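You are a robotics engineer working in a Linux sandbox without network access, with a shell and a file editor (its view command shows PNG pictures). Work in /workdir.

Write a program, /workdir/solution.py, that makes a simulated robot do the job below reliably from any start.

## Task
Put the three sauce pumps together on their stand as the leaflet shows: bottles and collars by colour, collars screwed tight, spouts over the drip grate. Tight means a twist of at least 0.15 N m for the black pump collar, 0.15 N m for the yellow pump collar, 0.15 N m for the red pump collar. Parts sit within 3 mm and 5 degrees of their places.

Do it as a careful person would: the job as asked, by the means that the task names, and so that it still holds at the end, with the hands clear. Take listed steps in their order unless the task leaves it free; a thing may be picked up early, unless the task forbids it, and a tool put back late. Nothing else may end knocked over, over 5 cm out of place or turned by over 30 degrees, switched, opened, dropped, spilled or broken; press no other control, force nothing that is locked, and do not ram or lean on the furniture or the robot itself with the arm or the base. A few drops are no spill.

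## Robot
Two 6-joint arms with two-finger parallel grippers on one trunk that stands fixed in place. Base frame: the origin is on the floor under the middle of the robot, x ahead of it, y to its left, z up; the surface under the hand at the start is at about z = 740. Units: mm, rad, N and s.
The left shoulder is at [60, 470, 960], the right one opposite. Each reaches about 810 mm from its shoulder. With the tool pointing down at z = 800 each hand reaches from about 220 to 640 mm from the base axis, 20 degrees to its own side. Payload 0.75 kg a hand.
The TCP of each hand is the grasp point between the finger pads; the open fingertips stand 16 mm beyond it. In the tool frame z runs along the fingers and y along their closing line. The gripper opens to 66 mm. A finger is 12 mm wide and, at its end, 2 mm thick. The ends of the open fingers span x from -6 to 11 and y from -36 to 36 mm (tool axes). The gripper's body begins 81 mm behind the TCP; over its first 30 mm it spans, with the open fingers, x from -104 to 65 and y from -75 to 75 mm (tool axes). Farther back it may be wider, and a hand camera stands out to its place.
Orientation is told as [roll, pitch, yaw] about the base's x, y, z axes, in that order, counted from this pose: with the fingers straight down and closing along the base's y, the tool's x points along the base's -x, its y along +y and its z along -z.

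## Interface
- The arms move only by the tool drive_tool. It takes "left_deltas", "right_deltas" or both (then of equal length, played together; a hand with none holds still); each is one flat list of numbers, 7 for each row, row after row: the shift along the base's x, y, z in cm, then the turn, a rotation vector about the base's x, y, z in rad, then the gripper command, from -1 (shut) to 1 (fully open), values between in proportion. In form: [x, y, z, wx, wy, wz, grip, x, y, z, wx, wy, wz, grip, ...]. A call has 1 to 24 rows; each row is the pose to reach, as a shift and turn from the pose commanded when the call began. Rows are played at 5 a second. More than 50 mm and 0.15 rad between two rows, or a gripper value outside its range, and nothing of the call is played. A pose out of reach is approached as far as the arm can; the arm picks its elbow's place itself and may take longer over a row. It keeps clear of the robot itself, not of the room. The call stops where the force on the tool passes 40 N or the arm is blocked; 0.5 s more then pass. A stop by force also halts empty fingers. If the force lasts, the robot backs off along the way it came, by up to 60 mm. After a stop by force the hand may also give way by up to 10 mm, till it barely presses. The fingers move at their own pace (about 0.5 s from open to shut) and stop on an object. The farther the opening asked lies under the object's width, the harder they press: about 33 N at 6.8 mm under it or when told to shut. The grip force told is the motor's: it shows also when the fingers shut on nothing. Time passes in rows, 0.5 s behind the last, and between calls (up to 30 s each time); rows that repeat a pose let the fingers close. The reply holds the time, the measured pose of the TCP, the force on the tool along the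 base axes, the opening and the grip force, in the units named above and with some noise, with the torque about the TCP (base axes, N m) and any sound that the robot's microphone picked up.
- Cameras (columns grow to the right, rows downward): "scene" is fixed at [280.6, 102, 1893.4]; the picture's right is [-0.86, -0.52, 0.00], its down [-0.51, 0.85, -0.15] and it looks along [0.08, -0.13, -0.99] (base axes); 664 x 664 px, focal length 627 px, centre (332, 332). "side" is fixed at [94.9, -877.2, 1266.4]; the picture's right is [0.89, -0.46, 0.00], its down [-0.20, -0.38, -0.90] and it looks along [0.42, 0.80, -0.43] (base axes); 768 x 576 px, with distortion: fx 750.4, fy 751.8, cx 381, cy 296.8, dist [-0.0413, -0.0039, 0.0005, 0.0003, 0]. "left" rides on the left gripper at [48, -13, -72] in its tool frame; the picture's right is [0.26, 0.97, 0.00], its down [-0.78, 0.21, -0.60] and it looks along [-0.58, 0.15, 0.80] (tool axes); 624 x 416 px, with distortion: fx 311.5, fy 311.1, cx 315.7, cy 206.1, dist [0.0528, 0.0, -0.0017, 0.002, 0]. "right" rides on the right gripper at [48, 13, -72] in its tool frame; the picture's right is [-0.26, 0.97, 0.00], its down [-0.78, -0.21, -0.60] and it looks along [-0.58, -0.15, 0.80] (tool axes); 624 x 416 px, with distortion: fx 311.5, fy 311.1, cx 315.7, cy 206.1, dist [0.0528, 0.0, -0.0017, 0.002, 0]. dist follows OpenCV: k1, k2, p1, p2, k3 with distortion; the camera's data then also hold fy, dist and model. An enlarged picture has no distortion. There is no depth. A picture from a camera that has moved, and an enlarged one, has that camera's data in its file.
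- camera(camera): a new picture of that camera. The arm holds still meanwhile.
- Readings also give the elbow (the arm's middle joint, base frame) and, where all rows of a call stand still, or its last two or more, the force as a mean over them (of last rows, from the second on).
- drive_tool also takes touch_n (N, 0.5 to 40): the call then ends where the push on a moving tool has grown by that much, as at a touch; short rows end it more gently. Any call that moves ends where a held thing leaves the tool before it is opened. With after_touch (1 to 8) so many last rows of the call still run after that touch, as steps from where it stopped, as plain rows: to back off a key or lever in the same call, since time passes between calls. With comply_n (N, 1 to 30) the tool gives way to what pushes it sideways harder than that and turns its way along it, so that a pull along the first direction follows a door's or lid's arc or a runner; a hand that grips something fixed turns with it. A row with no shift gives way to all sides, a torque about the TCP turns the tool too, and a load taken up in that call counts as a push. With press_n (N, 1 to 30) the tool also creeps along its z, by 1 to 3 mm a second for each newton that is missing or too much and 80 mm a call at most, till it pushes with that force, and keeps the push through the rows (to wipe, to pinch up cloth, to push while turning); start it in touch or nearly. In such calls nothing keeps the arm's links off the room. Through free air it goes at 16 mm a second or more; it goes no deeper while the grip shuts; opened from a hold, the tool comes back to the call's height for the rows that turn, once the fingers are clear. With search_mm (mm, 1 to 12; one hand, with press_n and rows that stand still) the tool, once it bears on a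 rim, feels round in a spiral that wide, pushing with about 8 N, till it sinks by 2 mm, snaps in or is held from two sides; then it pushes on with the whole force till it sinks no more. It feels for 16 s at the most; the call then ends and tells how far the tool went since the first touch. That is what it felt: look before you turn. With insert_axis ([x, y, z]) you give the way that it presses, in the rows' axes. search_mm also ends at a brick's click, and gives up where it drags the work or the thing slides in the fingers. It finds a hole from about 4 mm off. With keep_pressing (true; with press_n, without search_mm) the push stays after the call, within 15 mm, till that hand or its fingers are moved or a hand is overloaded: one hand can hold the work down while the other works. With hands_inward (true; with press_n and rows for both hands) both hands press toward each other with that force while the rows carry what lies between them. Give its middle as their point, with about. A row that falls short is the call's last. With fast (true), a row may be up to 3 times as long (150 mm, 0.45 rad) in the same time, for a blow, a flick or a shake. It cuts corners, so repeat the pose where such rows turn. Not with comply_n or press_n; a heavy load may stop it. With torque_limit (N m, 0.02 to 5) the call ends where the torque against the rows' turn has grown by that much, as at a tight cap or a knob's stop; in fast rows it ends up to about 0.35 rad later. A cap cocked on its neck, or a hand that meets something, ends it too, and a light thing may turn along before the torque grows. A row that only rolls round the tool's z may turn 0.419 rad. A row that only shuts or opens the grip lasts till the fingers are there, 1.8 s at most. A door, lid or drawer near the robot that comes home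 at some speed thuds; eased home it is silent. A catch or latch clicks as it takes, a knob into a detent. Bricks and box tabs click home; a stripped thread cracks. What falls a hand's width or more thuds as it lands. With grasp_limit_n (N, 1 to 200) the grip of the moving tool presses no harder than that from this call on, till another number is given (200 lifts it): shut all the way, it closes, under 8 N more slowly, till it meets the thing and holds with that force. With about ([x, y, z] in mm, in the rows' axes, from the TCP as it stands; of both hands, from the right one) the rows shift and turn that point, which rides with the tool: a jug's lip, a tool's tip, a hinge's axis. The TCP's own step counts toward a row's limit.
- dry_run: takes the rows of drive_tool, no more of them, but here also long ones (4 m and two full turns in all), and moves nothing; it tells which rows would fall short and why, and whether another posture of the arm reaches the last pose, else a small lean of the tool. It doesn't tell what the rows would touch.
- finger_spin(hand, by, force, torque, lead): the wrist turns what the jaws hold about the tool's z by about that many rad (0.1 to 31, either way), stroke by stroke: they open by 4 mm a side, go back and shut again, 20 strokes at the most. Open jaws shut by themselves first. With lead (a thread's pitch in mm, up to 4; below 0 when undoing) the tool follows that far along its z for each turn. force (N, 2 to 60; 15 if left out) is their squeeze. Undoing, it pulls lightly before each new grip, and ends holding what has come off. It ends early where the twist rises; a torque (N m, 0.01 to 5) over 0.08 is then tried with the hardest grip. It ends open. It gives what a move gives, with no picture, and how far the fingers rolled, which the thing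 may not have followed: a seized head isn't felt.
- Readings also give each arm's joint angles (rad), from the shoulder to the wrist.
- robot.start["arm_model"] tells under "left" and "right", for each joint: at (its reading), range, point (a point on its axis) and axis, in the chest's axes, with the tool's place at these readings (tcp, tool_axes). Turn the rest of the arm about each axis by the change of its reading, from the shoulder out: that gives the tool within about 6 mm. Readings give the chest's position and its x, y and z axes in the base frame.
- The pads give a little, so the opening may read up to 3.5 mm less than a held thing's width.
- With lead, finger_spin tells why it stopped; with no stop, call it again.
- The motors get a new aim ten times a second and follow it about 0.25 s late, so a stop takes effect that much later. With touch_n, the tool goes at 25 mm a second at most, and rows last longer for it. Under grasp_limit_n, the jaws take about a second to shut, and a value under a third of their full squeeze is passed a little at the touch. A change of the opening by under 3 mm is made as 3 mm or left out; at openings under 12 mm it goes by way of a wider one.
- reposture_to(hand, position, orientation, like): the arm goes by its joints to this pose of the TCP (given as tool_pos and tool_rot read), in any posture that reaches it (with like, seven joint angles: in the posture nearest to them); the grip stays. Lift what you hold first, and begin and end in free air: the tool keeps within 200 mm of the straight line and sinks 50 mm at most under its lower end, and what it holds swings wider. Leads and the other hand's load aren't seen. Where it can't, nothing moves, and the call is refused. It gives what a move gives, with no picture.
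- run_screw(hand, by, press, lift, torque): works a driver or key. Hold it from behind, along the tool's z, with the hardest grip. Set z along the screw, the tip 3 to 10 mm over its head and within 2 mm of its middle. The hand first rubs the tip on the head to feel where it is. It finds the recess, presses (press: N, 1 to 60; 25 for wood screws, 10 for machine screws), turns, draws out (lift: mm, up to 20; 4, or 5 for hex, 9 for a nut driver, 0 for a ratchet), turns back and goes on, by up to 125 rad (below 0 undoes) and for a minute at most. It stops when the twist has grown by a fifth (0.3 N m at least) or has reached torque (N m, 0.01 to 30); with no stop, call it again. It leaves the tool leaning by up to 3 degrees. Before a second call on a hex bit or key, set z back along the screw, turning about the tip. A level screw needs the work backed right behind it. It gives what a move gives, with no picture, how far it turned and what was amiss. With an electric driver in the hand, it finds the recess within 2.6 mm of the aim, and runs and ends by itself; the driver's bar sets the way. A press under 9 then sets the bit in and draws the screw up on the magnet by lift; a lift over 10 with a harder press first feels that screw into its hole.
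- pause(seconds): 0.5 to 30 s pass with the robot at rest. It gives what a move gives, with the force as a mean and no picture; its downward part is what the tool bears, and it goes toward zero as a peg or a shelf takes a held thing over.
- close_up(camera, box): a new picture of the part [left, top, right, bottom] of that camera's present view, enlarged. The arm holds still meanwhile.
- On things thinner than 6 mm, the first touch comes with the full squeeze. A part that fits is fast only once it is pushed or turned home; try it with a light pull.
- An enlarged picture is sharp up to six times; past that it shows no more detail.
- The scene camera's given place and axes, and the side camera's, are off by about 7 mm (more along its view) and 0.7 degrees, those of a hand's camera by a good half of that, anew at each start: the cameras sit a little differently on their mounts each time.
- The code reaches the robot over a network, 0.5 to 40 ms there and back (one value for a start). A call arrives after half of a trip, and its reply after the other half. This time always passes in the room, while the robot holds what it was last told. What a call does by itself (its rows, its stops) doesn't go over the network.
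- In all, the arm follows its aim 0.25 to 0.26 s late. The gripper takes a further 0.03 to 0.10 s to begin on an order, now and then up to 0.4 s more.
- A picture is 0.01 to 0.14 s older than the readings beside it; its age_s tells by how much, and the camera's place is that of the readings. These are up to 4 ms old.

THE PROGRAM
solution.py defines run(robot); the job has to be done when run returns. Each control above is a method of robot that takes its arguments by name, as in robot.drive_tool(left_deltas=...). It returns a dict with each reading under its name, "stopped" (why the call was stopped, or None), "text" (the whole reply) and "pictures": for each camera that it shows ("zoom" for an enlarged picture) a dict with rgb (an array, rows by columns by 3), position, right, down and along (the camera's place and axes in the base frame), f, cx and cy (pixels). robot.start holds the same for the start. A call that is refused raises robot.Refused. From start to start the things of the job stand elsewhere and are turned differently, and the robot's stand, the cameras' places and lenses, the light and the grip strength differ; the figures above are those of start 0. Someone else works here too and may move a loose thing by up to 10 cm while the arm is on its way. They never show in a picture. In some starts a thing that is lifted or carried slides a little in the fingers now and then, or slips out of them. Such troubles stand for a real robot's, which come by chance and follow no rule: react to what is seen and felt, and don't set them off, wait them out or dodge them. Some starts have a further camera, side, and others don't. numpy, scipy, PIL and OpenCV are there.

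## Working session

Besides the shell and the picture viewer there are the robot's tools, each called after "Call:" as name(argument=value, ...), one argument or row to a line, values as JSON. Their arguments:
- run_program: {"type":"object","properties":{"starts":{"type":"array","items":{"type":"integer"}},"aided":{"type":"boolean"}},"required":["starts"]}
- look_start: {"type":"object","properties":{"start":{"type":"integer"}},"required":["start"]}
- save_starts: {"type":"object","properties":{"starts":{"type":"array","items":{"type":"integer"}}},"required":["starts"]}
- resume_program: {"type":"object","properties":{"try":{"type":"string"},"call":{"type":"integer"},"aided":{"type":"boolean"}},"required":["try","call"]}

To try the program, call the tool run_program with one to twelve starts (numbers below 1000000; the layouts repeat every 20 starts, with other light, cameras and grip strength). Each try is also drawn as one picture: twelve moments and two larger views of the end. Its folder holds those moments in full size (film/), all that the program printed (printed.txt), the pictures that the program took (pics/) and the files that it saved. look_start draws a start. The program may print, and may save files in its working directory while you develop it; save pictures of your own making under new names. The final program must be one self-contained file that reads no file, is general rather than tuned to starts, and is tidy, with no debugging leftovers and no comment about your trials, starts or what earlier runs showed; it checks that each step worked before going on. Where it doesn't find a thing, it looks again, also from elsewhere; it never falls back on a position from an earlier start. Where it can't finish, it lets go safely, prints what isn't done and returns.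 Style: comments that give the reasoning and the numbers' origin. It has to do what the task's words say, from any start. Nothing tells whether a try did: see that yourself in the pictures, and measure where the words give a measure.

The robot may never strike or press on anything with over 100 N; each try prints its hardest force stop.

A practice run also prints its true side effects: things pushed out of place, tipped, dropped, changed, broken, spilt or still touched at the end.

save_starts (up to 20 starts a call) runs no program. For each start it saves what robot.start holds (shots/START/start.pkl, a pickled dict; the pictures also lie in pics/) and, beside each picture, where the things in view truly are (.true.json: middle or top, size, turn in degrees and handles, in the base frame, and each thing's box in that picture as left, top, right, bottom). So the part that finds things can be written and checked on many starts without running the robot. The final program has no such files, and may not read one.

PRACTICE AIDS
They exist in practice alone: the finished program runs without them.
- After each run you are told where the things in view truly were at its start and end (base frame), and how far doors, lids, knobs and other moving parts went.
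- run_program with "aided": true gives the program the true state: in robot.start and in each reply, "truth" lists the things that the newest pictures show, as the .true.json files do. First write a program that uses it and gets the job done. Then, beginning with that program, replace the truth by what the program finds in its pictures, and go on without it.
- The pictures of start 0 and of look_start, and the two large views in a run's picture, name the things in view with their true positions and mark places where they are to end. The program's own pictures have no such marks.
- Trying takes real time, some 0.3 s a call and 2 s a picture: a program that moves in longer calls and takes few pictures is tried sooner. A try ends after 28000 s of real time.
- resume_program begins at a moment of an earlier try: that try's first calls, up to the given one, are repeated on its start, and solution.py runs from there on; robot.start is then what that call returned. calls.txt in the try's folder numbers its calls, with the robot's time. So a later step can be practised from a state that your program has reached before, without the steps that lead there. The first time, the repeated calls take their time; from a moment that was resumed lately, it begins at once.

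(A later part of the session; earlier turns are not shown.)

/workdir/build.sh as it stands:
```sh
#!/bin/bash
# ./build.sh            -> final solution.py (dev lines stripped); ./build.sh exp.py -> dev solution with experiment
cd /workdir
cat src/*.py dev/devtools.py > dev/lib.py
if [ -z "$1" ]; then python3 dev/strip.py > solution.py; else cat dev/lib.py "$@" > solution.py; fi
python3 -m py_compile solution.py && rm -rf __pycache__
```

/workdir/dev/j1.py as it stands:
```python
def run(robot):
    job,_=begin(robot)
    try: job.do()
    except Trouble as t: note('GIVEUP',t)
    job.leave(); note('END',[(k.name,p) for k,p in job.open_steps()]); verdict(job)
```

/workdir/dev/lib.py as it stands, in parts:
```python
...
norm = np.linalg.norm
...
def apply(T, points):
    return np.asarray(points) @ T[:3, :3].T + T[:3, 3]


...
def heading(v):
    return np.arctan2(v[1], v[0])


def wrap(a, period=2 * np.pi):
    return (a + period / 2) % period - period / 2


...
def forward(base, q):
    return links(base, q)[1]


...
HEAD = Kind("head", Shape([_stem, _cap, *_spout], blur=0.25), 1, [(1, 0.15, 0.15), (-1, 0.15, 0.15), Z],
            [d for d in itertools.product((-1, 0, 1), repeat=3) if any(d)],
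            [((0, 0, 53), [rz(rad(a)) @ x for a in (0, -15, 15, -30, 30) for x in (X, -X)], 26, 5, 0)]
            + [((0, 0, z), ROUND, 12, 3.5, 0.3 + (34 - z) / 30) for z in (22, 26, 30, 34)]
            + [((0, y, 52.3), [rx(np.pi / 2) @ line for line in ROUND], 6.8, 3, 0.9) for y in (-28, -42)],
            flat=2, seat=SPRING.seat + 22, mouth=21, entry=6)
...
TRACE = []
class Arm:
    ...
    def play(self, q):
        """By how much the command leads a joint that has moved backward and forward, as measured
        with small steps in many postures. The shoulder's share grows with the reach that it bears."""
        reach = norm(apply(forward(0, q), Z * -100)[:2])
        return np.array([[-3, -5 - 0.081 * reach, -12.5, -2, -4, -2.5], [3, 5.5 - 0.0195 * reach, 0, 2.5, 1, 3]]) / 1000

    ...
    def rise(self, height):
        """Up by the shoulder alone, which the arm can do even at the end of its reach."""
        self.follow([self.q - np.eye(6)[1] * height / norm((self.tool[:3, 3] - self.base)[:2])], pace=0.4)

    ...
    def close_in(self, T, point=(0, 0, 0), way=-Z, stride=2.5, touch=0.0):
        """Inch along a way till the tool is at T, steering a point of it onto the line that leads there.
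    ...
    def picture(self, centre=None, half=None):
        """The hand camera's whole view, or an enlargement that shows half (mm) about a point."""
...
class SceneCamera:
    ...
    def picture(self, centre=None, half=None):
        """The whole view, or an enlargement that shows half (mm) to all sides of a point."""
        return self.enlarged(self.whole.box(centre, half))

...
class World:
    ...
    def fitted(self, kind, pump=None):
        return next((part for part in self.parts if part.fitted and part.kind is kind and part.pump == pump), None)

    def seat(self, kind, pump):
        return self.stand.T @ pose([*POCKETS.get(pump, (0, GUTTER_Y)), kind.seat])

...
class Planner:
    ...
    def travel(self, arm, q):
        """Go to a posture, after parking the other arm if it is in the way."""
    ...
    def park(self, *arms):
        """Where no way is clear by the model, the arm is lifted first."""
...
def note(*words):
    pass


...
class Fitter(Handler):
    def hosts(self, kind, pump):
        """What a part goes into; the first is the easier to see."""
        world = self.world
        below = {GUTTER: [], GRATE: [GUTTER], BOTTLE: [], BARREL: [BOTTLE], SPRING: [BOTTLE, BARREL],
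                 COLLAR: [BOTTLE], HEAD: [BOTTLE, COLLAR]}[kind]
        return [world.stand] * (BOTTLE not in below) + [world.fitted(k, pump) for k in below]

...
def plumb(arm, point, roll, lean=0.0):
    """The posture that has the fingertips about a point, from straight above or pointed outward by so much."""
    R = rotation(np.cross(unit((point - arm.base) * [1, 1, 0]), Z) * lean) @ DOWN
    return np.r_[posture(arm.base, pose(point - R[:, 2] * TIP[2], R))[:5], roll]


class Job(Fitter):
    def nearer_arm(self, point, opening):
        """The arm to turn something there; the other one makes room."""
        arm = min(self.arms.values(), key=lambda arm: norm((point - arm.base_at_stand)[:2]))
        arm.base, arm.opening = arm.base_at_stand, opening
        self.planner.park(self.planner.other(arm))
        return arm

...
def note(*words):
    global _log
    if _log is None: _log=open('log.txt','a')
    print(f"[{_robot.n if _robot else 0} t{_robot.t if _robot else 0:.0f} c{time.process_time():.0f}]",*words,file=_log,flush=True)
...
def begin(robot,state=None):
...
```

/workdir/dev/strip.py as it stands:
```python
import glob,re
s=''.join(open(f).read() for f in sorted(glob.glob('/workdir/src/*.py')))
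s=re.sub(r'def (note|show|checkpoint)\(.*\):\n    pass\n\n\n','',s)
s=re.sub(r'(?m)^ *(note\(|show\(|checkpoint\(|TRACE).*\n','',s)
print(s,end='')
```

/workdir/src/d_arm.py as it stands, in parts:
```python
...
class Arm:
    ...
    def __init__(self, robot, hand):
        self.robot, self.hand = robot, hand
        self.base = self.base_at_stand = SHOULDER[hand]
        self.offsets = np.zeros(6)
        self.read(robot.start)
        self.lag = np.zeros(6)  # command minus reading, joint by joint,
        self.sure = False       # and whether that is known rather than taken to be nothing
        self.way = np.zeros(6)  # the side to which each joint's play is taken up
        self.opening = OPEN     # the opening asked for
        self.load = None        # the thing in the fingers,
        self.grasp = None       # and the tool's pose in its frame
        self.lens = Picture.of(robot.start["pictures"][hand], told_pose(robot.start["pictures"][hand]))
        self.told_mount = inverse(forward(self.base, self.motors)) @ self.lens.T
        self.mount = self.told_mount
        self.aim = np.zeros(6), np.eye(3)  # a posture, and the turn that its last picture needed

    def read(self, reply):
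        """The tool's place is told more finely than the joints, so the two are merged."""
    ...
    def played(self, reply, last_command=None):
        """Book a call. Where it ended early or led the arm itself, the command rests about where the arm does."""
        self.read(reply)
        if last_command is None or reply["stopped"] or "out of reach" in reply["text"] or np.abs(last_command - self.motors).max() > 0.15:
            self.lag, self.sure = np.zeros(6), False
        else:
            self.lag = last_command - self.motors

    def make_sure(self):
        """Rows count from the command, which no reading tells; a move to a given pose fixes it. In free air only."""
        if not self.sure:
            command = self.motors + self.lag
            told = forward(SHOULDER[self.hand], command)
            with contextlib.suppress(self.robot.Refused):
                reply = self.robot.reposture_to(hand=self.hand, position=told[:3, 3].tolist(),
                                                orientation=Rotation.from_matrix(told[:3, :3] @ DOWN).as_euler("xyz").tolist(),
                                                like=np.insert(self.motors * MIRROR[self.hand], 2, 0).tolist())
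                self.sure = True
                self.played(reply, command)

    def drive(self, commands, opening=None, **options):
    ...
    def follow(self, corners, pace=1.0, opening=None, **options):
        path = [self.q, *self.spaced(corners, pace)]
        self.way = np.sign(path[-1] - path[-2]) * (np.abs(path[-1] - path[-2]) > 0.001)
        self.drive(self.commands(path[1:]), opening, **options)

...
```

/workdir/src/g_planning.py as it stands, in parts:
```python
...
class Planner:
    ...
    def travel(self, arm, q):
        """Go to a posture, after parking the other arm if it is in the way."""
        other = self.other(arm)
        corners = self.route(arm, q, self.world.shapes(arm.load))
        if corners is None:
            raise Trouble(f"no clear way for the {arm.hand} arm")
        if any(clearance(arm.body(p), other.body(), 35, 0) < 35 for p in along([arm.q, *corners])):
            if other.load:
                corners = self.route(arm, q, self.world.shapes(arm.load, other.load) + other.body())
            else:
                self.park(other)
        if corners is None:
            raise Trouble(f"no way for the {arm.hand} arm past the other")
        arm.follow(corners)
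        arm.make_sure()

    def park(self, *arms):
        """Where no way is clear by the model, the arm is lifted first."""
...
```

```bash
cd /workdir; sed -n 1,32p runs/046_start5/trace.txt | cut -c1-200; grep -e register -e locate runs/046_start5/log.txt | cut -c1-150
```

```text
#1110 t1481.5 drive_tool {'right_deltas': 24} r:[442.9, -128.1, 940.2] F[-8.0, -8.5, -0.7] w49.6  []
#1111 t1482.6 drive_tool {'right_deltas': 3} r:[401.3, -71.4, 921.1] F[-13.0, -16.2, -1.8] w49.6  []
#1112 t1482.6 close_up {'camera': 'right'}   
#1113 t1483.5 drive_tool {'right_deltas': 1} r:[400.4, -72.0, 917.0] F[3.3, 3.2, 5.6] w49.6  []
#1114 t1484.2 drive_tool {'right_deltas': 1} r:[400.4, -72.1, 911.7] F[-4.1, -5.3, 2.5] w49.6  []
#1115 t1485.0 drive_tool {'right_deltas': 1} r:[401.9, -70.4, 907.1] F[4.8, 4.3, 5.2] w49.6  []
#1116 t1485.7 drive_tool {'right_deltas': 1} r:[401.6, -70.2, 905.5] F[2.5, 4.0, 4.2] w49.6  []
#1117 t1486.4 drive_tool {'right_deltas': 1} r:[402.6, -70.1, 904.2] F[1.7, 3.6, 4.6] w49.6  []
#1118 t1487.1 drive_tool {'right_deltas': 1} r:[401.6, -71.3, 897.5] F[2.8, 3.1, 5.0] w49.6  []
#1119 t1489.4 drive_tool {'right_deltas': 1, 'grasp_limit_n': 6} r:[400.7, -71.4, 895.9] F[-5.2, -6.5, 0.8] w25.3  []
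#1120 t1491.2 drive_tool {'right_deltas': 6} r:[406.2, -70.4, 895.6] F[-14.7, -15.5, -0.1] w25.0  []
#1121 t1491.2 camera {'camera': 'scene'}   
#1122 t1492.1 drive_tool {'right_deltas': 1, 'grasp_limit_n': 200} r:[407.4, -71.0, 895.3] F[-3.5, -3.2, 2.6] w50.2  []
#1123 t1493.4 drive_tool {'right_deltas': 4} r:[409.6, -70.1, 918.9] F[8.9, 10.9, -2.3] w50.2  []
#1124 t1499.2 drive_tool {'right_deltas': 24} r:[197.2, -705.2, 1066.1] F[5.9, -9.2, 3.2] w50.2  []
#1125 t1500.5 drive_tool {'right_deltas': 4} r:[123.8, -694.0, 1065.1] F[4.2, -10.3, 3.8] w50.2  []
#1126 t1500.5 camera {'camera': 'scene'}   
#1127 t1531.1 pause {'seconds': 30}   []
#1128 t1531.1 camera {'camera': 'scene'}   
#1129 t1561.6 pause {'seconds': 30}   []
#1130 t1561.6 camera {'camera': 'scene'}   
#1131 t1567.1 drive_tool {'left_deltas': 24} l:[423.5, 116.3, 927.3] F[-13.6, 13.7, -3.2] w50.6  []
#1132 t1567.8 drive_tool {'left_deltas': 1} l:[416.1, 105.0, 923.8] F[-9.6, 10.3, -1.0] w50.6  []
#1133 t1567.8 close_up {'camera': 'left'}   
#1134 t1568.8 drive_tool {'left_deltas': 1} l:[415.5, 102.5, 921.9] F[-4.3, 3.8, 2.1] w50.6  []
#1135 t1569.7 drive_tool {'left_deltas': 2} l:[415.5, 101.4, 919.5] F[12.6, -11.1, 2.4] w50.6  []
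#1136 t1573.2 drive_tool {'left_deltas': 1, 'grasp_limit_n': 6} l:[414.0, 102.8, 916.3] F[5.0, -5.0, -1.1] w0.0  []
#1137 t1574.9 drive_tool {'left_deltas': 6} l:[420.8, 100.9, 926.0] F[-12.4, 10.7, -3.7] w0.0  []
#1138 t1574.9 camera {'camera': 'scene'}   
#1139 t1576.9 drive_tool {'left_deltas': 1, 'grasp_limit_n': 200} l:[420.7, 101.1, 926.0] F[3.6, -4.1, 2.2] w50.2  []
#1140 t1578.2 drive_tool {'left_deltas': 4} l:[421.1, 100.1, 947.0] F[2.8, -3.6, -5.3] w50.2  []
#1141 t1583.7 drive_tool {'left_deltas': 24} l:[134.3, 699.3, 1066.1] F[3.8, 9.0, 4.1] w50.2  []
[1112 t1483 c1]   register right red bottle 0.66 [ 1.07 -0.68 -0.44] [ 0.19 -0.36 -0.05]
[1112 t1483 c1]   register right red collar 0.4 [ 0.21 -0.21 -0.02] [-0.  0.  0.]
[1112 t1483 c1]   locate head [0.67] [-1.81 -0.31  0.99 -0.11 -1.58 -0.94]
[1133 t1568 c2]   register left black bottle 0.57 [-0.55  0.02  3.81] [ 0.02 -0.03 -0.09]
[1133 t1568 c2]   register left black collar 0.45 [-0.04 -0.24  0.01] [-0. -0.  0.]
[1133 t1568 c2]   locate head [0.69] [-1.6  -0.02  1.5  -0.4  -1.46 -0.4 ]
```

```bash
cd /workdir; cat > dev/e18.py <<'E'
import glob
def run(robot):
    job,e=begin(robot,sorted(glob.glob('/workdir/runs/045_start5/state/1109_*.pkl'))[0]); w=job.world
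    for pump in 'black','yellow','black','red','black','yellow':
        head=w.fitted(HEAD,pump); seat=w.seat(HEAD,pump); hosts=job.hosts(HEAD,pump); cap=apply(seat,Z*48)
        arm=job.nearer_arm(cap,50)
        lean=np.clip((norm((cap-arm.base)[:2])-550)/200,0,0.13)
        roll=wrap(heading(forward(0,plumb(arm,cap,0,lean))[:3,1])-heading(head.T[:3,0]),np.pi)
        job.planner.travel(arm,plumb(arm,cap+Z*22,roll,lean))
        arm.picture(cap,70)
        TRACE.clear()
        left=arm.close_in(forward(arm.base,plumb(arm,cap+Z*10,roll,lean)),stride=3)
        note(pump,arm.hand,left,arm.q,'play',(arm.play(arm.q)*1000)[:,1:3].T.ravel())
        for t in TRACE: note('   ',t[:3].round(1),'lag',(t[12:18]*1000).round(0),'way',t[18:24].astype(int),round(t[-1],1))
        arm.rise(25); job.planner.park(arm)
E
./build.sh dev/e18.py
```

```text
(no output)
```

Call:
resume_program(
  try="045_start5",
  call=1109,
  aided=true,
)

```text
start 5: the program ran to its end; ended at 1582 s after 58 calls; force stops 0; side effects: none; picture: runs/047_start5/film.png
truly, at the start (base frame, mm): sauce stand middle [497.0, -22.0, 757.0], turned -91.0 degrees; black sauce bottle middle [651.0, 333.0, 795.0], turned -136.0 degrees; pump barrel middle [605.0, -419.0, 758.0], turned 22.0 degrees; pump spring middle [336.0, -131.0, 751.0], turned 105.0 degrees; pump head middle [494.0, -397.0, 775.0], turned -168.0 degrees; yellow sauce bottle middle [609.0, 223.0, 799.0], turned 4.0 degrees; pump barrel middle [644.0, -335.0, 749.0], turned -2.0 degrees; pump spring middle [502.0, -185.0, 759.0], turned 91.0 degrees; pump head middle [397.0, -405.0, 757.0], turned -82.0 degrees; red sauce bottle middle [558.0, 398.0, 799.0], turned -89.0 degrees; pump barrel middle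 [641.0, -255.0, 753.0], turned 103.0 degrees; pump spring middle [444.0, -262.0, 759.0], turned -35.0 degrees; pump head middle [362.0, -183.0, 753.0], turned -116.0 degrees; drip gutter middle [404.0, 311.0, 756.0], turned -89.0 degrees; drip grate middle [337.0, 311.0, 758.0], turned -89.0 degrees; black pump collar middle [478.0, 248.0, 760.0], turned -176.0 degrees
truly, at the end (base frame, mm): sauce stand middle [375.0, 20.0, 757.0], turned -94.0 degrees; black sauce bottle middle [409.0, 103.0, 797.0], turned -94.0 degrees; pump head middle [369.0, -63.0, 868.0], turned -95.0 degrees; yellow sauce bottle middle [405.0, 19.0, 797.0], turned -4.0 degrees; pump head middle [374.0, 20.0, 869.0], turned -93.0 degrees; red sauce bottle middle [399.0, -66.0, 797.0], turned 177.0 degrees; pump head middle [379.0, 105.0, 868.0], turned -94.0 degrees; drip gutter middle [333.0, 22.0, 754.0], turned -94.0 degrees; drip grate middle [333.0, 21.0, 767.0], turned -94.0 degrees; black pump collar middle [409.0, 103.0, 849.0], turned 155.0 degrees; yellow pump collar middle [405.0, 19.0, 849.0], turned -127.0 degrees; red pump collar middle [399.0, -66.0, 849.0], turned 165.0 degrees; green sauce lid middle [400.0, -805.0, 752.0], turned -90.0 degrees
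```

```bash
cd /workdir; cut -c1-150 runs/047_start5/log.txt | sed 's/^\[[^]]*\]//'
```

```text
 black left 0.16625655965856367 [-0.81  0.6   1.17 -0.    1.37 -0.75] play [-46.57  -4.51 -12.5    0.  ]
     [ 2.5  0.3 12. ] lag [ -7. -12.   1.   4. -12.  -6.] way [-1  1 -1  0 -1 -1] 0.4
     [ 2.3 -1.8 10.9] lag [ -7. -44.  12.   4. -12.  -8.] way [-1 -1  1  0 -1 -1] 3.4
     [ 1.  -0.7  5.6] lag [ -8. -50.  14.   5. -10.  -8.] way [-1 -1  1  0 -1 -1] 2.2
     [-0.1 -0.   1.6] lag [ -7. -52.  12.   4.  -9.  -7.] way [-1 -1  1  0 -1 -1] 1.1
     [-0.9 -0.3  0.2] lag [ -6. -10.  10.   5.  -9.  -6.] way [-1  1  1  0 -1 -1] 3.0
 yellow left -0.41235322108241235 [-0.91  0.75  0.9   0.    1.36 -0.87] play [-50.35  -5.42 -12.5    0.  ]
     [ 4.  -0.4 11.7] lag [ -8. -14.   2.   3.  -3.  -7.] way [0 1 0 0 0 0] 0.5
     [ 3.3 -0.3  9.6] lag [ -8. -57.  25.   4. -19.  -8.] way [-1 -1  1  0 -1 -1] 4.1
     [-0.3 -1.2  3.7] lag [ -5. -66.  33.   3. -23.  -6.] way [-1 -1  1  0 -1 -1] 1.1
     [ 0.4  0.8 -0.4] lag [  1. -60.  17.   2. -10.  -5.] way [ 1 -1  1  0 -1 -1] -0.0
 black left 7.223403248712998 [-0.81  0.6   1.14 -0.    1.39 -0.75] play [-46.75  -4.55 -12.5    0.  ]
     [ 1.5 -0.1 11.2] lag [ -6. -11.  -5.   3.  -7.  -7.] way [-1  1 -1  0 -1 -1] 0.0
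     [ 2.4 -1.7  7.5] lag [ -7. -12.  10.   5.  -6.  -9.] way [-1  1  1  0 -1 -1] 2.9
     [ 1.2 -2.4  7.2] lag [ -5. -45.  25.   3. -14.  -9.] way [-1 -1  1  1 -1 -1] 7.3
 red right 0.19387702717460797 [0.86 0.69 1.02 0.   1.44 0.94] play [-48.12  -4.88 -12.5    0.  ]
     [-0.7 -1.4 12.5] lag [  6.   0. -20.  -2.  -4.   6.] way [ 1  1 -1  0 -1  1] 0.5
     [-0.3  1.3 10.5] lag [  2.   1. -18.   2.  -1.  -0.] way [ 1  1 -1 -1 -1  1] 1.5
     [-0.7 -0.6  4.9] lag [-2. -2. -6.  2. -1. -2.] way [-1  1  1 -1 -1 -1] 1.6
     [-0.6 -0.7  0.2] lag [-2. -6. -4.  2. -5. -3.] way [-1  1  1 -1 -1 -1] 0.0
 black left -1.2245679919925578 [-0.8   0.6   1.17  0.    1.36 -0.75] play [-46.53  -4.5  -12.5    0.  ]
     [ 2.5  0.5 11.8] lag [-6. -9. -4.  3. -6. -5.] way [-1  1 -1  0 -1 -1] -0.0
     [ 2.  -1.5 10.1] lag [ -7. -44.   8.   3.  -6.  -7.] way [-1 -1  1  0 -1 -1] 2.5
     [ 0.4 -0.8  7. ] lag [ -6. -46.  13.   3.  -8.  -7.] way [-1 -1  1  0 -1 -1] 3.7
     [1.2 0.2 6.5] lag [ -0. -46.  17.   2. -12.  -7.] way [ 1 -1  1  0 -1 -1] 5.1
     [1.  0.6 5.5] lag [ -4. -45.  20.   2. -15.  -4.] way [-1 -1  1  0 -1 -1] 5.8
     [ 0.3  1.  -1.2] lag [ -5. -10.   6.   1.  -1.  -5.] way [-1  1  1  0 -1 -1] 1.9
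 yellow left -0.11917415799541686 [-0.91  0.76  0.89  0.    1.37 -0.87] play [-50.43  -5.44 -12.5    0.  ]
     [ 3.8 -1.  14.3] lag [ -7. -15.  11.   4. -12.  -8.] way [0 1 0 0 0 0] 3.5
     [ 2.8 -1.1 11.7] lag [ -6. -56.  22.   5. -14.  -8.] way [-1 -1  1  0 -1 -1] 4.1
     [-0.5  0.3  5.6] lag [ -5. -57.  14.   4. -10.  -7.] way [-1 -1  1  0 -1 -1] 0.8
     [-0.9  1.   1. ] lag [ -5. -10.   4.   6.  -4.  -8.] way [-1  1  1  0 -1 -1] 1.2
     [-0.5 -0.6  0.8] lag [ -5. -11.  -6.   6.  -6.  -8.] way [-1  1 -1  0 -1 -1] -0.1
     [ 0.6  0.  -0.1] lag [  2. -13.   3.   2.  -9.  -5.] way [ 1  1  1  0 -1 -1] 0.8
```

```bash
cd /workdir; python3 - <<'E'
s=open('src/d_arm.py').read()
s=s.replace('''        self.sure = False       # and whether that is known rather than taken to be nothing
''','''        self.sure = 0           # and for how many more calls that may be trusted
''')
s=s.replace('''            self.lag, self.sure = np.zeros(6), False
        else:
            self.lag = last_command - self.motors
''','''            self.lag, self.sure = np.zeros(6), 0
        else:
            self.lag, self.sure = last_command - self.motors, max(self.sure - 1, 0)
''')
s=s.replace('''        """Rows count from the command, which no reading tells; a move to a given pose fixes it. In free air only."""
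        if not self.sure:
            command = self.motors + self.lag
''','''        """Rows count from the command, which no reading tells, and so their small errors add up.
        A move to a given pose fixes it. In free air only."""
        if not self.sure:
            command = self.motors + self.lag
''')
s=s.replace('''                self.sure = True
                self.played(reply, command)
''','''                self.sure = 30
                note("  resync", self.hand, np.subtract(reply[self.hand + "_tool_pos"], self.reply[self.hand + "_tool_pos"]), self.lag * 1000)
                self.played(reply, command)
''')
open('src/d_arm.py','w').write(s)
s=open('src/g_planning.py').read()
s=s.replace('''        arm.follow(corners)
        arm.make_sure()
''','''        arm.make_sure()
        arm.follow(corners)
''')
open('src/g_planning.py','w').write(s)
E
grep -n "make_sure\|\.sure" src/*.py; cat src/e_calibration.py | sed -n 1,175p
```

```text
src/d_arm.py:22:        self.sure = 0           # and for how many more calls that may be trusted
src/d_arm.py:94:            self.lag, self.sure = np.zeros(6), 0
src/d_arm.py:96:            self.lag, self.sure = last_command - self.motors, max(self.sure - 1, 0)
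src/d_arm.py:98:    def make_sure(self):
src/d_arm.py:101:        if not self.sure:
src/d_arm.py:108:                self.sure = 30
src/g_planning.py:211:        arm.make_sure()
src/j_job.py:85:            arm.make_sure()


# ---------------------------------------------------------------------------
# Calibration. The hands lie degrees off their readings, but constant offsets of
# the joints and of the cameras' mounts explain that to a third of a pixel. They
# are found by looking at the leaflet's print from several postures.
# ---------------------------------------------------------------------------

class SceneCamera:
    def __init__(self, robot):
        self.robot = robot
        self.whole = Picture.of(robot.start["pictures"]["scene"], told_pose(robot.start["pictures"]["scene"]))

    def enlarged(self, box):
        return Picture.of(self.robot.close_up(camera="scene", box=box)["pictures"]["zoom"], self.whole.T)

    def picture(self, centre=None, half=None):
        """The whole view, or an enlargement that shows half (mm) to all sides of a point."""
        return self.enlarged(self.whole.box(centre, half))

    def tiles(self, low, high):
        """Fourfold enlargements that cover a rectangle of the table."""
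        xs, ys = np.meshgrid(*np.linspace(low, high, 30).T)
        pixels = self.whole.pixels(np.column_stack([xs.ravel(), ys.ravel(), np.full(xs.size, TABLE + 30)]))
        size = self.whole.size / 4
        return [self.enlarged(np.r_[cell * size, (cell + 1) * size].tolist())
                for cell in np.unique(pixels[self.whole.inside(pixels)] // size, axis=0)]


def grey(rgb):
    return cv2.normalize(cv2.cvtColor(rgb, cv2.COLOR_RGB2GRAY), None, 0, 255, cv2.NORM_MINMAX)


def find_leaflet(picture):
    """The middle of the densest cluster of corners behind the parts: that is the print."""
    corners = cv2.goodFeaturesToTrack(grey(picture.rgb), 1500, 0.02, 3).reshape(-1, 2)
    points = picture.on_plane(corners, Z * (TABLE + 100))
    points = points[(points[:, 0] > 600) & (np.abs(points[:, 1]) < 600)]
    if len(points) < 50:
        raise Trouble("the leaflet is not in the scene camera's picture")
    middle = points[np.argmax([(norm(points - p, axis=1) < 130).sum() for p in points])]
    for _ in range(5):
        middle = points[norm(points - middle, axis=1) < 200].mean(0)
    return middle


class Calibration:
    # Unknowns: the leaflet's plane (lean, heading, x), the scene camera's error, then for each
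    # arm its joints' offsets and its camera's error. Their spreads are the robot's stated ones.
    SPREAD = np.r_[0.2, 0.3, 60, [7] * 3, [0.01] * 3,
                   np.tile(np.r_[0.02, 0.008, 0.008, 0.04, 0.04, 0.04, [3] * 3, [0.006] * 3], 2)]

    def __init__(self, scene, arms):
        self.scene, self.arms = scene, arms
        self.told = scene.whole.T
        self.middle = find_leaflet(scene.picture())
        self.print = scene.picture(self.middle, 250)
        self.grey = grey(self.print.rgb)
        self.sift = cv2.SIFT_create(1500, contrastThreshold=0.02)
        self.keys = self.sift.detectAndCompute(self.grey, None)
        self.views = []
        self.x = np.zeros(len(self.SPREAD))

    def plane(self, x):
        lean, turn = rad(60) + x[0], x[1]
        return self.middle + X * x[2], rz(turn) @ ry(-lean) @ Z

    def on_leaflet(self, pixels, x):
        self.print.T = nudged(self.told, x[3:9])
        return self.print.on_plane(pixels, *self.plane(x))

    def of_arm(self, hand, x):
        own = x[9:21] if hand == "left" else x[21:33]
        return own[:6], nudged(self.arms[hand].told_mount, own[6:])

    def predicted(self, picture, pixels, x):
        offsets, mount = self.of_arm(picture.hand, x)
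        picture.T = forward(SHOULDER[picture.hand], picture.motors + offsets) @ mount
        return picture.pixels(self.on_leaflet(pixels, x))

    def match(self, picture):
        """Corners of the print and where this picture shows them; None if too few are found."""
        square = self.print.pixels(self.middle) + 100 * np.float32([[-1, -1], [1, -1], [1, 1], [-1, 1]])
        H = cv2.getPerspectiveTransform(np.float32(square), np.float32(self.predicted(picture, square, self.x)))
        view = grey(picture.rgb)

        def warped():
            return cv2.warpPerspective(view, H, self.grey.shape[::-1], flags=cv2.WARP_INVERSE_MAP | cv2.INTER_CUBIC)

        keys, descriptors = self.sift.detectAndCompute(warped(), None)
        if len(keys) < 20:
            return None
        pairs = [a for a, b in cv2.BFMatcher().knnMatch(descriptors, self.keys[1], 2) if a.distance < 0.85 * b.distance]
        here = np.array([self.keys[0][m.trainIdx].pt for m in pairs]).reshape(-1, 2)
        there = np.array([keys[m.queryIdx].pt for m in pairs]).reshape(-1, 2)
        if len(here) < 14:
            return None
        correction, good = cv2.findHomography(here, there, cv2.USAC_MAGSAC, 3.0, maxIters=20000)
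        if correction is None or good.sum() < 12:
            return None
        H = H @ correction
        # Key points are coarse; patches of the print, correlated, are good to a tenth of a pixel.
        soft = cv2.GaussianBlur(self.grey, (0, 0), 1.2)
        corners = cv2.goodFeaturesToTrack(soft, 400, 0.05, 8).reshape(-1, 2).astype(int)
        corners = corners[self.print.inside(corners, 20)]
        for _ in range(2):
            flat, found = warped(), []
            for u, v in corners:
                s = cv2.matchTemplate(flat[v - 18:v + 19, u - 18:u + 19], soft[v - 12:v + 13, u - 12:u + 13],
                                      cv2.TM_CCOEFF_NORMED)
                j, i = np.unravel_index(s.argmax(), s.shape)
                if s[j, i] > 0.8 and 0 < i < 12 and 0 < j < 12:
                    found.append([u, v, u + i - 6 + peak(*s[j, i - 1:i + 2]), v + j - 6 + peak(*s[j - 1:j + 2, i])])
            if len(found) < 50:
                return None
            here, there = np.array(found)[:, :2], cv2.perspectiveTransform(np.array(found)[None, :, 2:], H)[0]
            H, good = cv2.findHomography(here, there, cv2.RANSAC, 0.7)
            if H is None or good.sum() < 45:
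                return None
        keep = np.flatnonzero(good)
        keep = keep[np.linspace(0, len(keep) - 1, 40).astype(int)]
        return picture, here[keep], there[keep]

    def misses(self, x):
        return [self.predicted(picture, here, x) - there for picture, here, there in self.views]

    def solve(self):
        def residuals(y):
            # A view's corners share most of their error, so each counts as good to one pixel only.
            return np.concatenate([m.ravel() for m in self.misses(y * self.SPREAD)] + [y])

        self.x = least_squares(residuals, self.x / self.SPREAD, max_nfev=12).x * self.SPREAD
        self.scene.whole.T = nudged(self.told, self.x[3:9])
        for hand, arm in self.arms.items():
            arm.offsets, arm.mount = self.of_arm(hand, self.x)

    def station(self, arm, place, roll):
        """The arm's camera at this place relative to the leaflet, with the print in the upper
        half of its picture, which the fingers leave free."""
        middle = self.plane(self.x)[0]
        eye = np.array([middle[0] - place[0], SIDE[arm.hand] * place[1], place[2]])
        camera = frame(middle - eye, np.cross(Z, middle - eye)) @ rz(SIDE[arm.hand] * roll) @ rx(-0.3)
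        q = posture(arm.base, pose(eye, camera) @ inverse(arm.mount))
        return q if workable(q) else None

    def leaflet(self):
        """The leaflet's pose: the middle of its foot, from the print's outermost corners."""
        point, normal = self.plane(self.x)
        R = frame(Z, -normal)
        corners = self.on_leaflet(np.vstack([here for _, here, _ in self.views]), self.x)
        across = (corners - point) @ R[:, 1]
        foot = point + R[:, 1] * (across.min() + across.max()) / 2 + Z * (TABLE - point[2])
        return pose(foot + R[:, 0] * ((point - foot) @ normal / (R[:, 0] @ normal)), R)

    def run(self):
        # Back from the leaflet, out to the arm's side, height, and roll. These bend each joint
        # differently, and keep the fingers 60 mm over the bottles and the hands apart.
        stations = [(430, 380, 1090, 0.0), (300, 430, 1060, -0.7), (230, 300, 1120, 0.5), (330, 190, 1030, -0.5),
                    (440, 170, 1100, 0.6), (470, 260, 1030, -0.2), (350, 300, 1180, 0.8), (300, 220, 1100, 0.0),
                    (400, 320, 1040, 0.4), (360, 260, 1130, -0.4)]
        for *place, roll in stations:
            moves = {arm: [q] for arm in self.arms.values() if (q := self.station(arm, place, roll)) is not None}
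            if not moves:
                continue
            follow_together(moves)
            matches = [self.match(arm.picture()) for arm in moves]
            self.views += [m for m in matches if m]
            counts = [sum(view[0].hand == hand for view in self.views) for hand in self.arms]
            if any(matches) and (max(counts) <= 2 or min(counts) >= 6):
                self.solve()
            if min(counts) >= 6:
                break
        if min(sum(view[0].hand == hand for view in self.views) for hand in self.arms) < 4:
            raise Trouble("the hands' cameras did not see the leaflet often enough")
        self.solve()
```

```bash
cd /workdir; ./build.sh dev/j1.py; free -m; df -h /workdir | tail -1
```

```text
               total        used        free      shared  buff/cache   available
Mem:            3984         362        3660          13         171        3621
Swap:              0           0           0
/dev/vda        252G  3.6G   78G   5% /
```

Call:
run_program(
  starts=[20,21,22,23,24,26],
  aided=true,
)

```text
start 20: the program ran to its end; ended at 1947 s after 1351 calls; force stops 0; side effects: none; picture: runs/048_start20/film.png
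truly, at the start (base frame, mm): sauce stand middle [502.0, 7.0, 757.0], turned -91.0 degrees; black sauce bottle middle [572.0, 291.0, 799.0], turned -92.0 degrees; pump barrel middle [642.0, -202.0, 754.0], turned -56.0 degrees; pump spring middle [430.0, -352.0, 759.0], turned -127.0 degrees; pump head middle [379.0, -163.0, 752.0], turned -61.0 degrees; yellow sauce bottle middle [664.0, 252.0, 795.0], turned -102.0 degrees; pump barrel middle [623.0, -329.0, 757.0], turned -71.0 degrees; pump spring middle [280.0, -244.0, 746.0], turned -83.0 degrees; pump head middle [312.0, -326.0, 752.0], turned 69.0 degrees; red sauce bottle middle [599.0, 379.0, 799.0], turned 132.0 degrees; pump barrel middle [612.0, -424.0, 758.0], turned 17.0 degrees; pump spring middle [324.0, -268.0, 759.0], turned -80.0 degrees; pump head middle [448.0, -262.0, 755.0], turned 173.0 degrees; drip gutter middle [429.0, 344.0, 756.0], turned 91.0 degrees; drip grate middle [351.0, 300.0, 758.0], turned -92.0 degrees; black pump collar middle [491.0, 181.0, 760.0], turned -15.0 degrees
truly, at the end (base frame, mm): sauce stand middle [361.0, -27.0, 757.0], turned -92.0 degrees; black sauce bottle middle [393.0, 58.0, 797.0], turned 178.0 degrees; pump barrel middle [393.0, 58.0, 804.0], turned -152.0 degrees; pump spring middle [430.0, -352.0, 759.0], turned -127.0 degrees; pump head middle [488.0, -534.0, 747.0], turned 32.0 degrees; yellow sauce bottle middle [391.0, -27.0, 797.0], turned 178.0 degrees; pump barrel middle [391.0, -27.0, 804.0], turned 53.0 degrees; pump spring middle [280.0, -244.0, 746.0], turned -83.0 degrees; pump head middle [312.0, -326.0, 752.0], turned 69.0 degrees; red sauce bottle middle [388.0, -112.0, 797.0], turned -2.0 degrees; pump barrel middle [388.0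, -112.0, 804.0], turned -125.0 degrees; pump spring middle [393.0, 58.0, 829.0], turned 135.0 degrees; pump head middle [448.0, -262.0, 755.0], turned 174.0 degrees; drip gutter middle [319.0, -26.0, 754.0], turned 88.0 degrees; drip grate middle [319.0, -25.0, 767.0], turned -92.0 degrees; black pump collar middle [491.0, 181.0, 760.0], turned -15.0 degrees
place_stand: the spring is not where it was seen
fit_part: stopped in row 2 (right hand): the arm was blocked (hand on the robot's body); the commanded pose is now the measured one
fit_part: no way for the right arm past the other
fit_part: the yellow bottle does not go in
fit_part: the barrel cannot be put in as it is held
fit_part: the barrel cannot be put in as it is held
fit_part: the spring is not down in its place
fit_part: no hand can take the spring as it lies
fit_part: the spring lies otherwise than it seemed
fit_part: no hand can take the spring as it lies
fit_part: the fingers shut to 24.5 mm on the spring, not to 12.0
fit_part: the fingers shut to 24.3 mm on the spring, not to 12.0
fit_part: no hand can take the spring as it lies
fit_part: no hand can take the spring as it lies

start 21: the program ran to its end; ended at 772 s after 570 calls; force stops 0; side effects: none; picture: runs/048_start21/film.png
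truly, at the start (base frame, mm): sauce stand middle [460.0, 23.0, 757.0], turned -9.0 degrees; black sauce bottle middle [591.0, 286.0, 799.0], turned 15.0 degrees; pump barrel middle [618.0, -262.0, 757.0], turned -164.0 degrees; pump spring middle [399.0, -286.0, 759.0], turned 9.0 degrees; pump head middle [337.0, -145.0, 749.0], turned -119.0 degrees; yellow sauce bottle middle [594.0, 181.0, 799.0], turned -147.0 degrees; pump barrel middle [610.0, -159.0, 749.0], turned 73.0 degrees; pump spring middle [456.0, -187.0, 759.0], turned 24.0 degrees; pump head middle [308.0, -239.0, 751.0], turned 42.0 degrees; red sauce bottle middle [638.0, 396.0, 799.0], turned 50.0 degrees; pump barrel middle [542.0, -380.0, 788.0], turned 101.0 degrees; pump spring middle [411.0, -203.0, 759.0], turned -137.0 degrees; pump head middle [429.0, -375.0, 755.0], turned -60.0 degrees; drip gutter middle [426.0, 297.0, 756.0], turned -91.0 degrees; drip grate middle [314.0, 306.0, 756.0], turned 90.0 degrees; black pump collar middle [494.0, 211.0, 760.0], turned -91.0 degrees
truly, at the end (base frame, mm): sauce stand middle [381.0, 77.0, 757.0], turned -9.0 degrees; black sauce bottle middle [301.0, 119.0, 797.0], turned 171.0 degrees; pump barrel middle [618.0, -262.0, 757.0], turned -164.0 degrees; pump spring middle [399.0, -286.0, 759.0], turned 9.0 degrees; pump head middle [337.0, -145.0, 749.0], turned -119.0 degrees; yellow sauce bottle middle [385.0, 106.0, 797.0], turned -99.0 degrees; pump barrel middle [386.0, 106.0, 804.0], turned 115.0 degrees; pump spring middle [456.0, -187.0, 759.0], turned 24.0 degrees; pump head middle [308.0, -239.0, 751.0], turned 42.0 degrees; red sauce bottle middle [469.0, 93.0, 797.0], turned 81.0 degrees; pump barrel middle [301.0,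 119.0, 804.0], turned -74.0 degrees; pump spring middle [411.0, -203.0, 759.0], turned -137.0 degrees; pump head middle [429.0, -375.0, 755.0], turned -60.0 degrees; drip gutter middle [374.0, 35.0, 754.0], turned -9.0 degrees; drip grate middle [324.0, 307.0, 755.0], turned 89.0 degrees; black pump collar middle [507.0, 211.0, 760.0], turned -91.0 degrees
fit_part: no hand can take the barrel as it lies
fit_part: no hand can take the barrel as it lies
fit_part: no hand can take the barrel as it lies
fit_part: no hand can take the barrel as it lies
fit_part: no hand can take the barrel as it lies
fit_part: no hand can take the barrel as it lies
fit_part: no hand can take the barrel as it lies
fit_part: no hand can take the barrel as it lies

start 22: the program ran to its end; ended at 1020 s after 745 calls; force stops 1, the hardest at 54 N; side effects: none; picture: runs/048_start22/film.png
truly, at the start (base frame, mm): sauce stand middle [479.0, -11.0, 757.0], turned -103.0 degrees; black sauce bottle middle [772.0, 269.0, 791.0], turned -49.0 degrees; pump barrel middle [649.0, -342.0, 753.0], turned -104.0 degrees; pump spring middle [316.0, -282.0, 759.0], turned -121.0 degrees; pump head middle [385.0, -240.0, 757.0], turned -108.0 degrees; yellow sauce bottle middle [603.0, 197.0, 799.0], turned 119.0 degrees; pump barrel middle [626.0, -229.0, 757.0], turned -109.0 degrees; pump spring middle [276.0, -240.0, 746.0], turned 84.0 degrees; pump head middle [381.0, -395.0, 757.0], turned 67.0 degrees; red sauce bottle middle [546.0, 380.0, 799.0], turned -87.0 degrees; pump barrel middle [637.0, -432.0, 752.0], turned 157.0 degrees; pump spring middle [414.0, -300.0, 759.0], turned 104.0 degrees; pump head middle [456.0, -420.0, 777.0], turned -88.0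 degrees; drip gutter middle [395.0, 287.0, 756.0], turned -87.0 degrees; drip grate middle [311.0, 246.0, 758.0], turned 107.0 degrees; black pump collar middle [470.0, 206.0, 760.0], turned -87.0 degrees
truly, at the end (base frame, mm): sauce stand middle [361.0, -22.0, 757.0], turned -104.0 degrees; black sauce bottle middle [410.0, 54.0, 797.0], turned -14.0 degrees; pump barrel middle [411.0, 54.0, 804.0], turned 74.0 degrees; pump spring middle [389.0, -29.0, 829.0], turned 141.0 degrees; pump head middle [385.0, -240.0, 757.0], turned -108.0 degrees; yellow sauce bottle middle [390.0, -29.0, 797.0], turned 166.0 degrees; pump barrel middle [390.0, -29.0, 804.0], turned -160.0 degrees; pump spring middle [276.0, -243.0, 746.0], turned 85.0 degrees; pump head middle [381.0, -395.0, 757.0], turned 66.0 degrees; red sauce bottle middle [368.0, -111.0, 797.0], turned -14.0 degrees; pump barrel middle [368.0, -111.0, 804.0], turned 114.0 degrees; pump spring middle [410.0, 54.0, 829.0], turned -169.0 degrees; pump head middle [456.0, -420.0, 777.0], turned -88.0 degrees; drip gutter middle [319.0, -12.0, 754.0], turned -104.0 degrees; drip grate middle [319.0, -11.0, 767.0], turned 76.0 degrees; black pump collar middle [470.0, 206.0, 760.0], turned -87.0 degrees
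fit_part: stopped in row 1 (right hand): the force on the tool passed its limit at 54 N (the readings are from after the stop); the commanded pose is now the measured one
fit_part: the spring is not where it was seen
fit_part: the spring is not where it was seen
fit_part: the spring is not where it was seen
fit_part: no hand can take the spring as it lies
fit_part: the spring is not where it was seen
fit_part: the spring is not where it was seen
fit_part: the spring is not where it was seen

start 23: the program ran to its end; ended at 172 s after 178 calls; force stops 0; side effects: none; picture: runs/048_start23/film.png
truly, at the start (base frame, mm): sauce stand middle [500.0, -10.0, 757.0], turned -90.0 degrees; black sauce bottle middle [662.0, 309.0, 795.0], turned -145.0 degrees; pump barrel middle [542.0, -200.0, 759.0], turned 156.0 degrees; pump spring middle [436.0, -330.0, 759.0], turned 63.0 degrees; pump head middle [493.0, -276.0, 761.0], turned 89.0 degrees; yellow sauce bottle middle [578.0, 189.0, 799.0], turned -82.0 degrees; pump barrel middle [651.0, -234.0, 749.0], turned -162.0 degrees; pump spring middle [394.0, -158.0, 751.0], turned 155.0 degrees; pump head middle [331.0, -99.0, 747.0], turned 140.0 degrees; red sauce bottle middle [564.0, 354.0, 799.0], turned 67.0 degrees; pump barrel middle [662.0, -290.0, 753.0], turned -96.0 degrees; pump spring middle [309.0, -213.0, 759.0], turned 62.0 degrees; pump head middle [429.0, -433.0, 755.0], turned -37.0 degrees; drip gutter middle [415.0, 320.0, 756.0], turned -93.0 degrees; drip grate middle [323.0, 322.0, 758.0], turned 90.0 degrees; black pump collar middle [480.0, 232.0, 760.0], turned -93.0 degrees
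truly, at the end (base frame, mm): sauce stand middle [577.0, 4.0, 757.0], turned -88.0 degrees; black sauce bottle middle [662.0, 309.0, 795.0], turned -145.0 degrees; pump barrel middle [542.0, -200.0, 759.0], turned 156.0 degrees; pump spring middle [436.0, -330.0, 759.0], turned 63.0 degrees; pump head middle [493.0, -276.0, 761.0], turned 89.0 degrees; yellow sauce bottle middle [578.0, 189.0, 799.0], turned -82.0 degrees; pump barrel middle [651.0, -234.0, 749.0], turned -162.0 degrees; pump spring middle [394.0, -158.0, 751.0], turned 155.0 degrees; pump head middle [667.0, -525.0, 747.0], turned 60.0 degrees; red sauce bottle middle [564.0, 354.0, 799.0], turned 67.0 degrees; pump barrel middle [662.0, -290.0, 753.0], turned -96.0 degrees; pump spring middle [309.0, -213.0, 759.0], turned 62.0 degrees; pump head middle [429.0, -433.0, 755.0], turned -37.0 degrees; drip gutter middle [415.0, 320.0, 756.0], turned -93.0 degrees; drip grate middle [323.0, 322.0, 758.0], turned 90.0 degrees; black pump collar middle [480.0, 232.0, 760.0], turned -93.0 degrees
place_stand: no hand can draw the stand nearer
place_stand: no hand can draw the stand nearer
place_stand: no hand can draw the stand nearer
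place_stand: no hand can draw the stand nearer
place_stand: no hand can draw the stand nearer
place_stand: no hand can draw the stand nearer
place_stand: no hand can draw the stand nearer
place_stand: no hand can draw the stand nearer

start 24: the program ran to its end; ended at 1066 s after 899 calls; force stops 0; side effects: none; picture: runs/048_start24/film.png
truly, at the start (base frame, mm): sauce stand middle [517.0, 104.0, 757.0], turned -178.0 degrees; black sauce bottle middle [662.0, 380.0, 799.0], turned 143.0 degrees; pump barrel middle [683.0, -148.0, 752.0], turned -27.0 degrees; pump spring middle [480.0, -317.0, 759.0], turned -109.0 degrees; pump head middle [350.0, -52.0, 747.0], turned 24.0 degrees; yellow sauce bottle middle [585.0, 279.0, 799.0], turned -87.0 degrees; pump barrel middle [669.0, -238.0, 757.0], turned -42.0 degrees; pump spring middle [352.0, -231.0, 759.0], turned -168.0 degrees; pump head middle [446.0, -196.0, 755.0], turned 37.0 degrees; red sauce bottle middle [643.0, 477.0, 799.0], turned 149.0 degrees; pump barrel middle [632.0, -341.0, 758.0], turned -12.0 degrees; pump spring middle [459.0, -33.0, 751.0], turned 89.0 degrees; pump head middle [526.0, -330.0, 755.0], turned -40.0 degrees; drip gutter middle [459.0, 405.0, 756.0], turned -97.0 degrees; drip grate middle [392.0, 413.0, 758.0], turned -97.0 degrees; black pump collar middle [504.0, 288.0, 760.0], turned 81.0 degrees
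truly, at the end (base frame, mm): sauce stand middle [423.0, 167.0, 757.0], turned -179.0 degrees; black sauce bottle middle [509.0, 140.0, 797.0], turned -180.0 degrees; pump barrel middle [683.0, -148.0, 752.0], turned -27.0 degrees; pump spring middle [480.0, -317.0, 759.0], turned -109.0 degrees; pump head middle [350.0, -52.0, 747.0], turned 24.0 degrees; yellow sauce bottle middle [424.0, 138.0, 797.0], turned 1.0 degrees; pump barrel middle [425.0, 138.0, 804.0], turned -173.0 degrees; pump spring middle [352.0, -231.0, 759.0], turned -168.0 degrees; pump head middle [446.0, -196.0, 755.0], turned 37.0 degrees; red sauce bottle middle [339.0, 136.0, 797.0], turned 91.0 degrees; pump barrel middle [509.0, 140.0, 804.0], turned -180.0 degrees; pump spring middle [459.0, -33.0, 751.0], turned 89.0 degrees; pump head middle [526.0, -330.0, 755.0], turned -40.0 degrees; drip gutter middle [422.0, 211.0, 754.0], turned 1.0 degrees; drip grate middle [423.0, 210.0, 767.0], turned 1.0 degrees; black pump collar middle [504.0, 288.0, 760.0], turned 81.0 degrees
fit_part: the grate is not where it was seen
fit_part: the red bottle does not go in
fit_part: no hand can take the barrel as it lies
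fit_part: no hand can take the barrel as it lies
fit_part: no hand can take the barrel as it lies
fit_part: no hand can take the barrel as it lies
fit_part: no hand can take the barrel as it lies
fit_part: no hand can take the barrel as it lies
fit_part: no hand can take the barrel as it lies
fit_part: no hand can take the barrel as it lies

start 26: the program ran to its end; ended at 773 s after 671 calls; force stops 0; side effects: none; picture: runs/048_start26/film.png
truly, at the start (base frame, mm): sauce stand middle [476.0, -9.0, 757.0], turned 18.0 degrees; black sauce bottle middle [564.0, 300.0, 799.0], turned -93.0 degrees; pump barrel middle [643.0, -316.0, 755.0], turned 35.0 degrees; pump spring middle [461.0, -158.0, 751.0], turned 125.0 degrees; pump head middle [338.0, -424.0, 753.0], turned -8.0 degrees; yellow sauce bottle middle [613.0, 208.0, 799.0], turned -128.0 degrees; pump barrel middle [607.0, -237.0, 757.0], turned 16.0 degrees; pump spring middle [292.0, -281.0, 751.0], turned -80.0 degrees; pump head middle [455.0, -310.0, 777.0], turned -90.0 degrees; red sauce bottle middle [653.0, 334.0, 795.0], turned -114.0 degrees; pump barrel middle [571.0, -336.0, 782.0], turned 68.0 degrees; pump spring middle [409.0, -351.0, 759.0], turned -50.0 degrees; pump head middle [455.0, -395.0, 777.0], turned -90.0 degrees; drip gutter middle [409.0, 309.0, 756.0], turned -93.0 degrees; drip grate middle [342.0, 313.0, 758.0], turned -93.0 degrees; black pump collar middle [496.0, 202.0, 760.0], turned 85.0 degrees
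truly, at the end (base frame, mm): sauce stand middle [391.0, 57.0, 757.0], turned 16.0 degrees; black sauce bottle middle [385.0, 562.0, 791.0], turned -62.0 degrees; pump barrel middle [643.0, -316.0, 755.0], turned 35.0 degrees; pump spring middle [461.0, -158.0, 751.0], turned 125.0 degrees; pump head middle [338.0, -424.0, 753.0], turned -8.0 degrees; yellow sauce bottle middle [613.0, 208.0, 799.0], turned -128.0 degrees; pump barrel middle [607.0, -237.0, 757.0], turned 16.0 degrees; pump spring middle [292.0, -281.0, 751.0], turned -80.0 degrees; pump head middle [455.0, -310.0, 777.0], turned -90.0 degrees; red sauce bottle middle [653.0, 334.0, 795.0], turned -114.0 degrees; pump barrel middle [571.0, -336.0, 782.0], turned 68.0 degrees; pump spring middle [409.0, -351.0, 759.0], turned -50.0 degrees; pump head middle [455.0, -395.0, 777.0], turned -90.0 degrees; drip gutter middle [401.0, 17.0, 754.0], turned -164.0 degrees; drip grate middle [400.0, 17.0, 767.0], turned -164.0 degrees; black pump collar middle [496.0, 202.0, 760.0], turned 85.0 degrees
fit_part: the gutter is not down in its place
fit_part: the black bottle does not go in
fit_part: row 1 steps farther than a row can; nothing moved
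fit_part: row 1 steps farther than a row can; nothing moved
fit_part: row 1 steps farther than a row can; nothing moved
fit_part: row 1 steps farther than a row can; nothing moved
fit_part: row 1 steps farther than a row can; nothing moved
fit_part: row 1 steps farther than a row can; nothing moved
fit_part: row 1 steps farther than a row can; nothing moved
```

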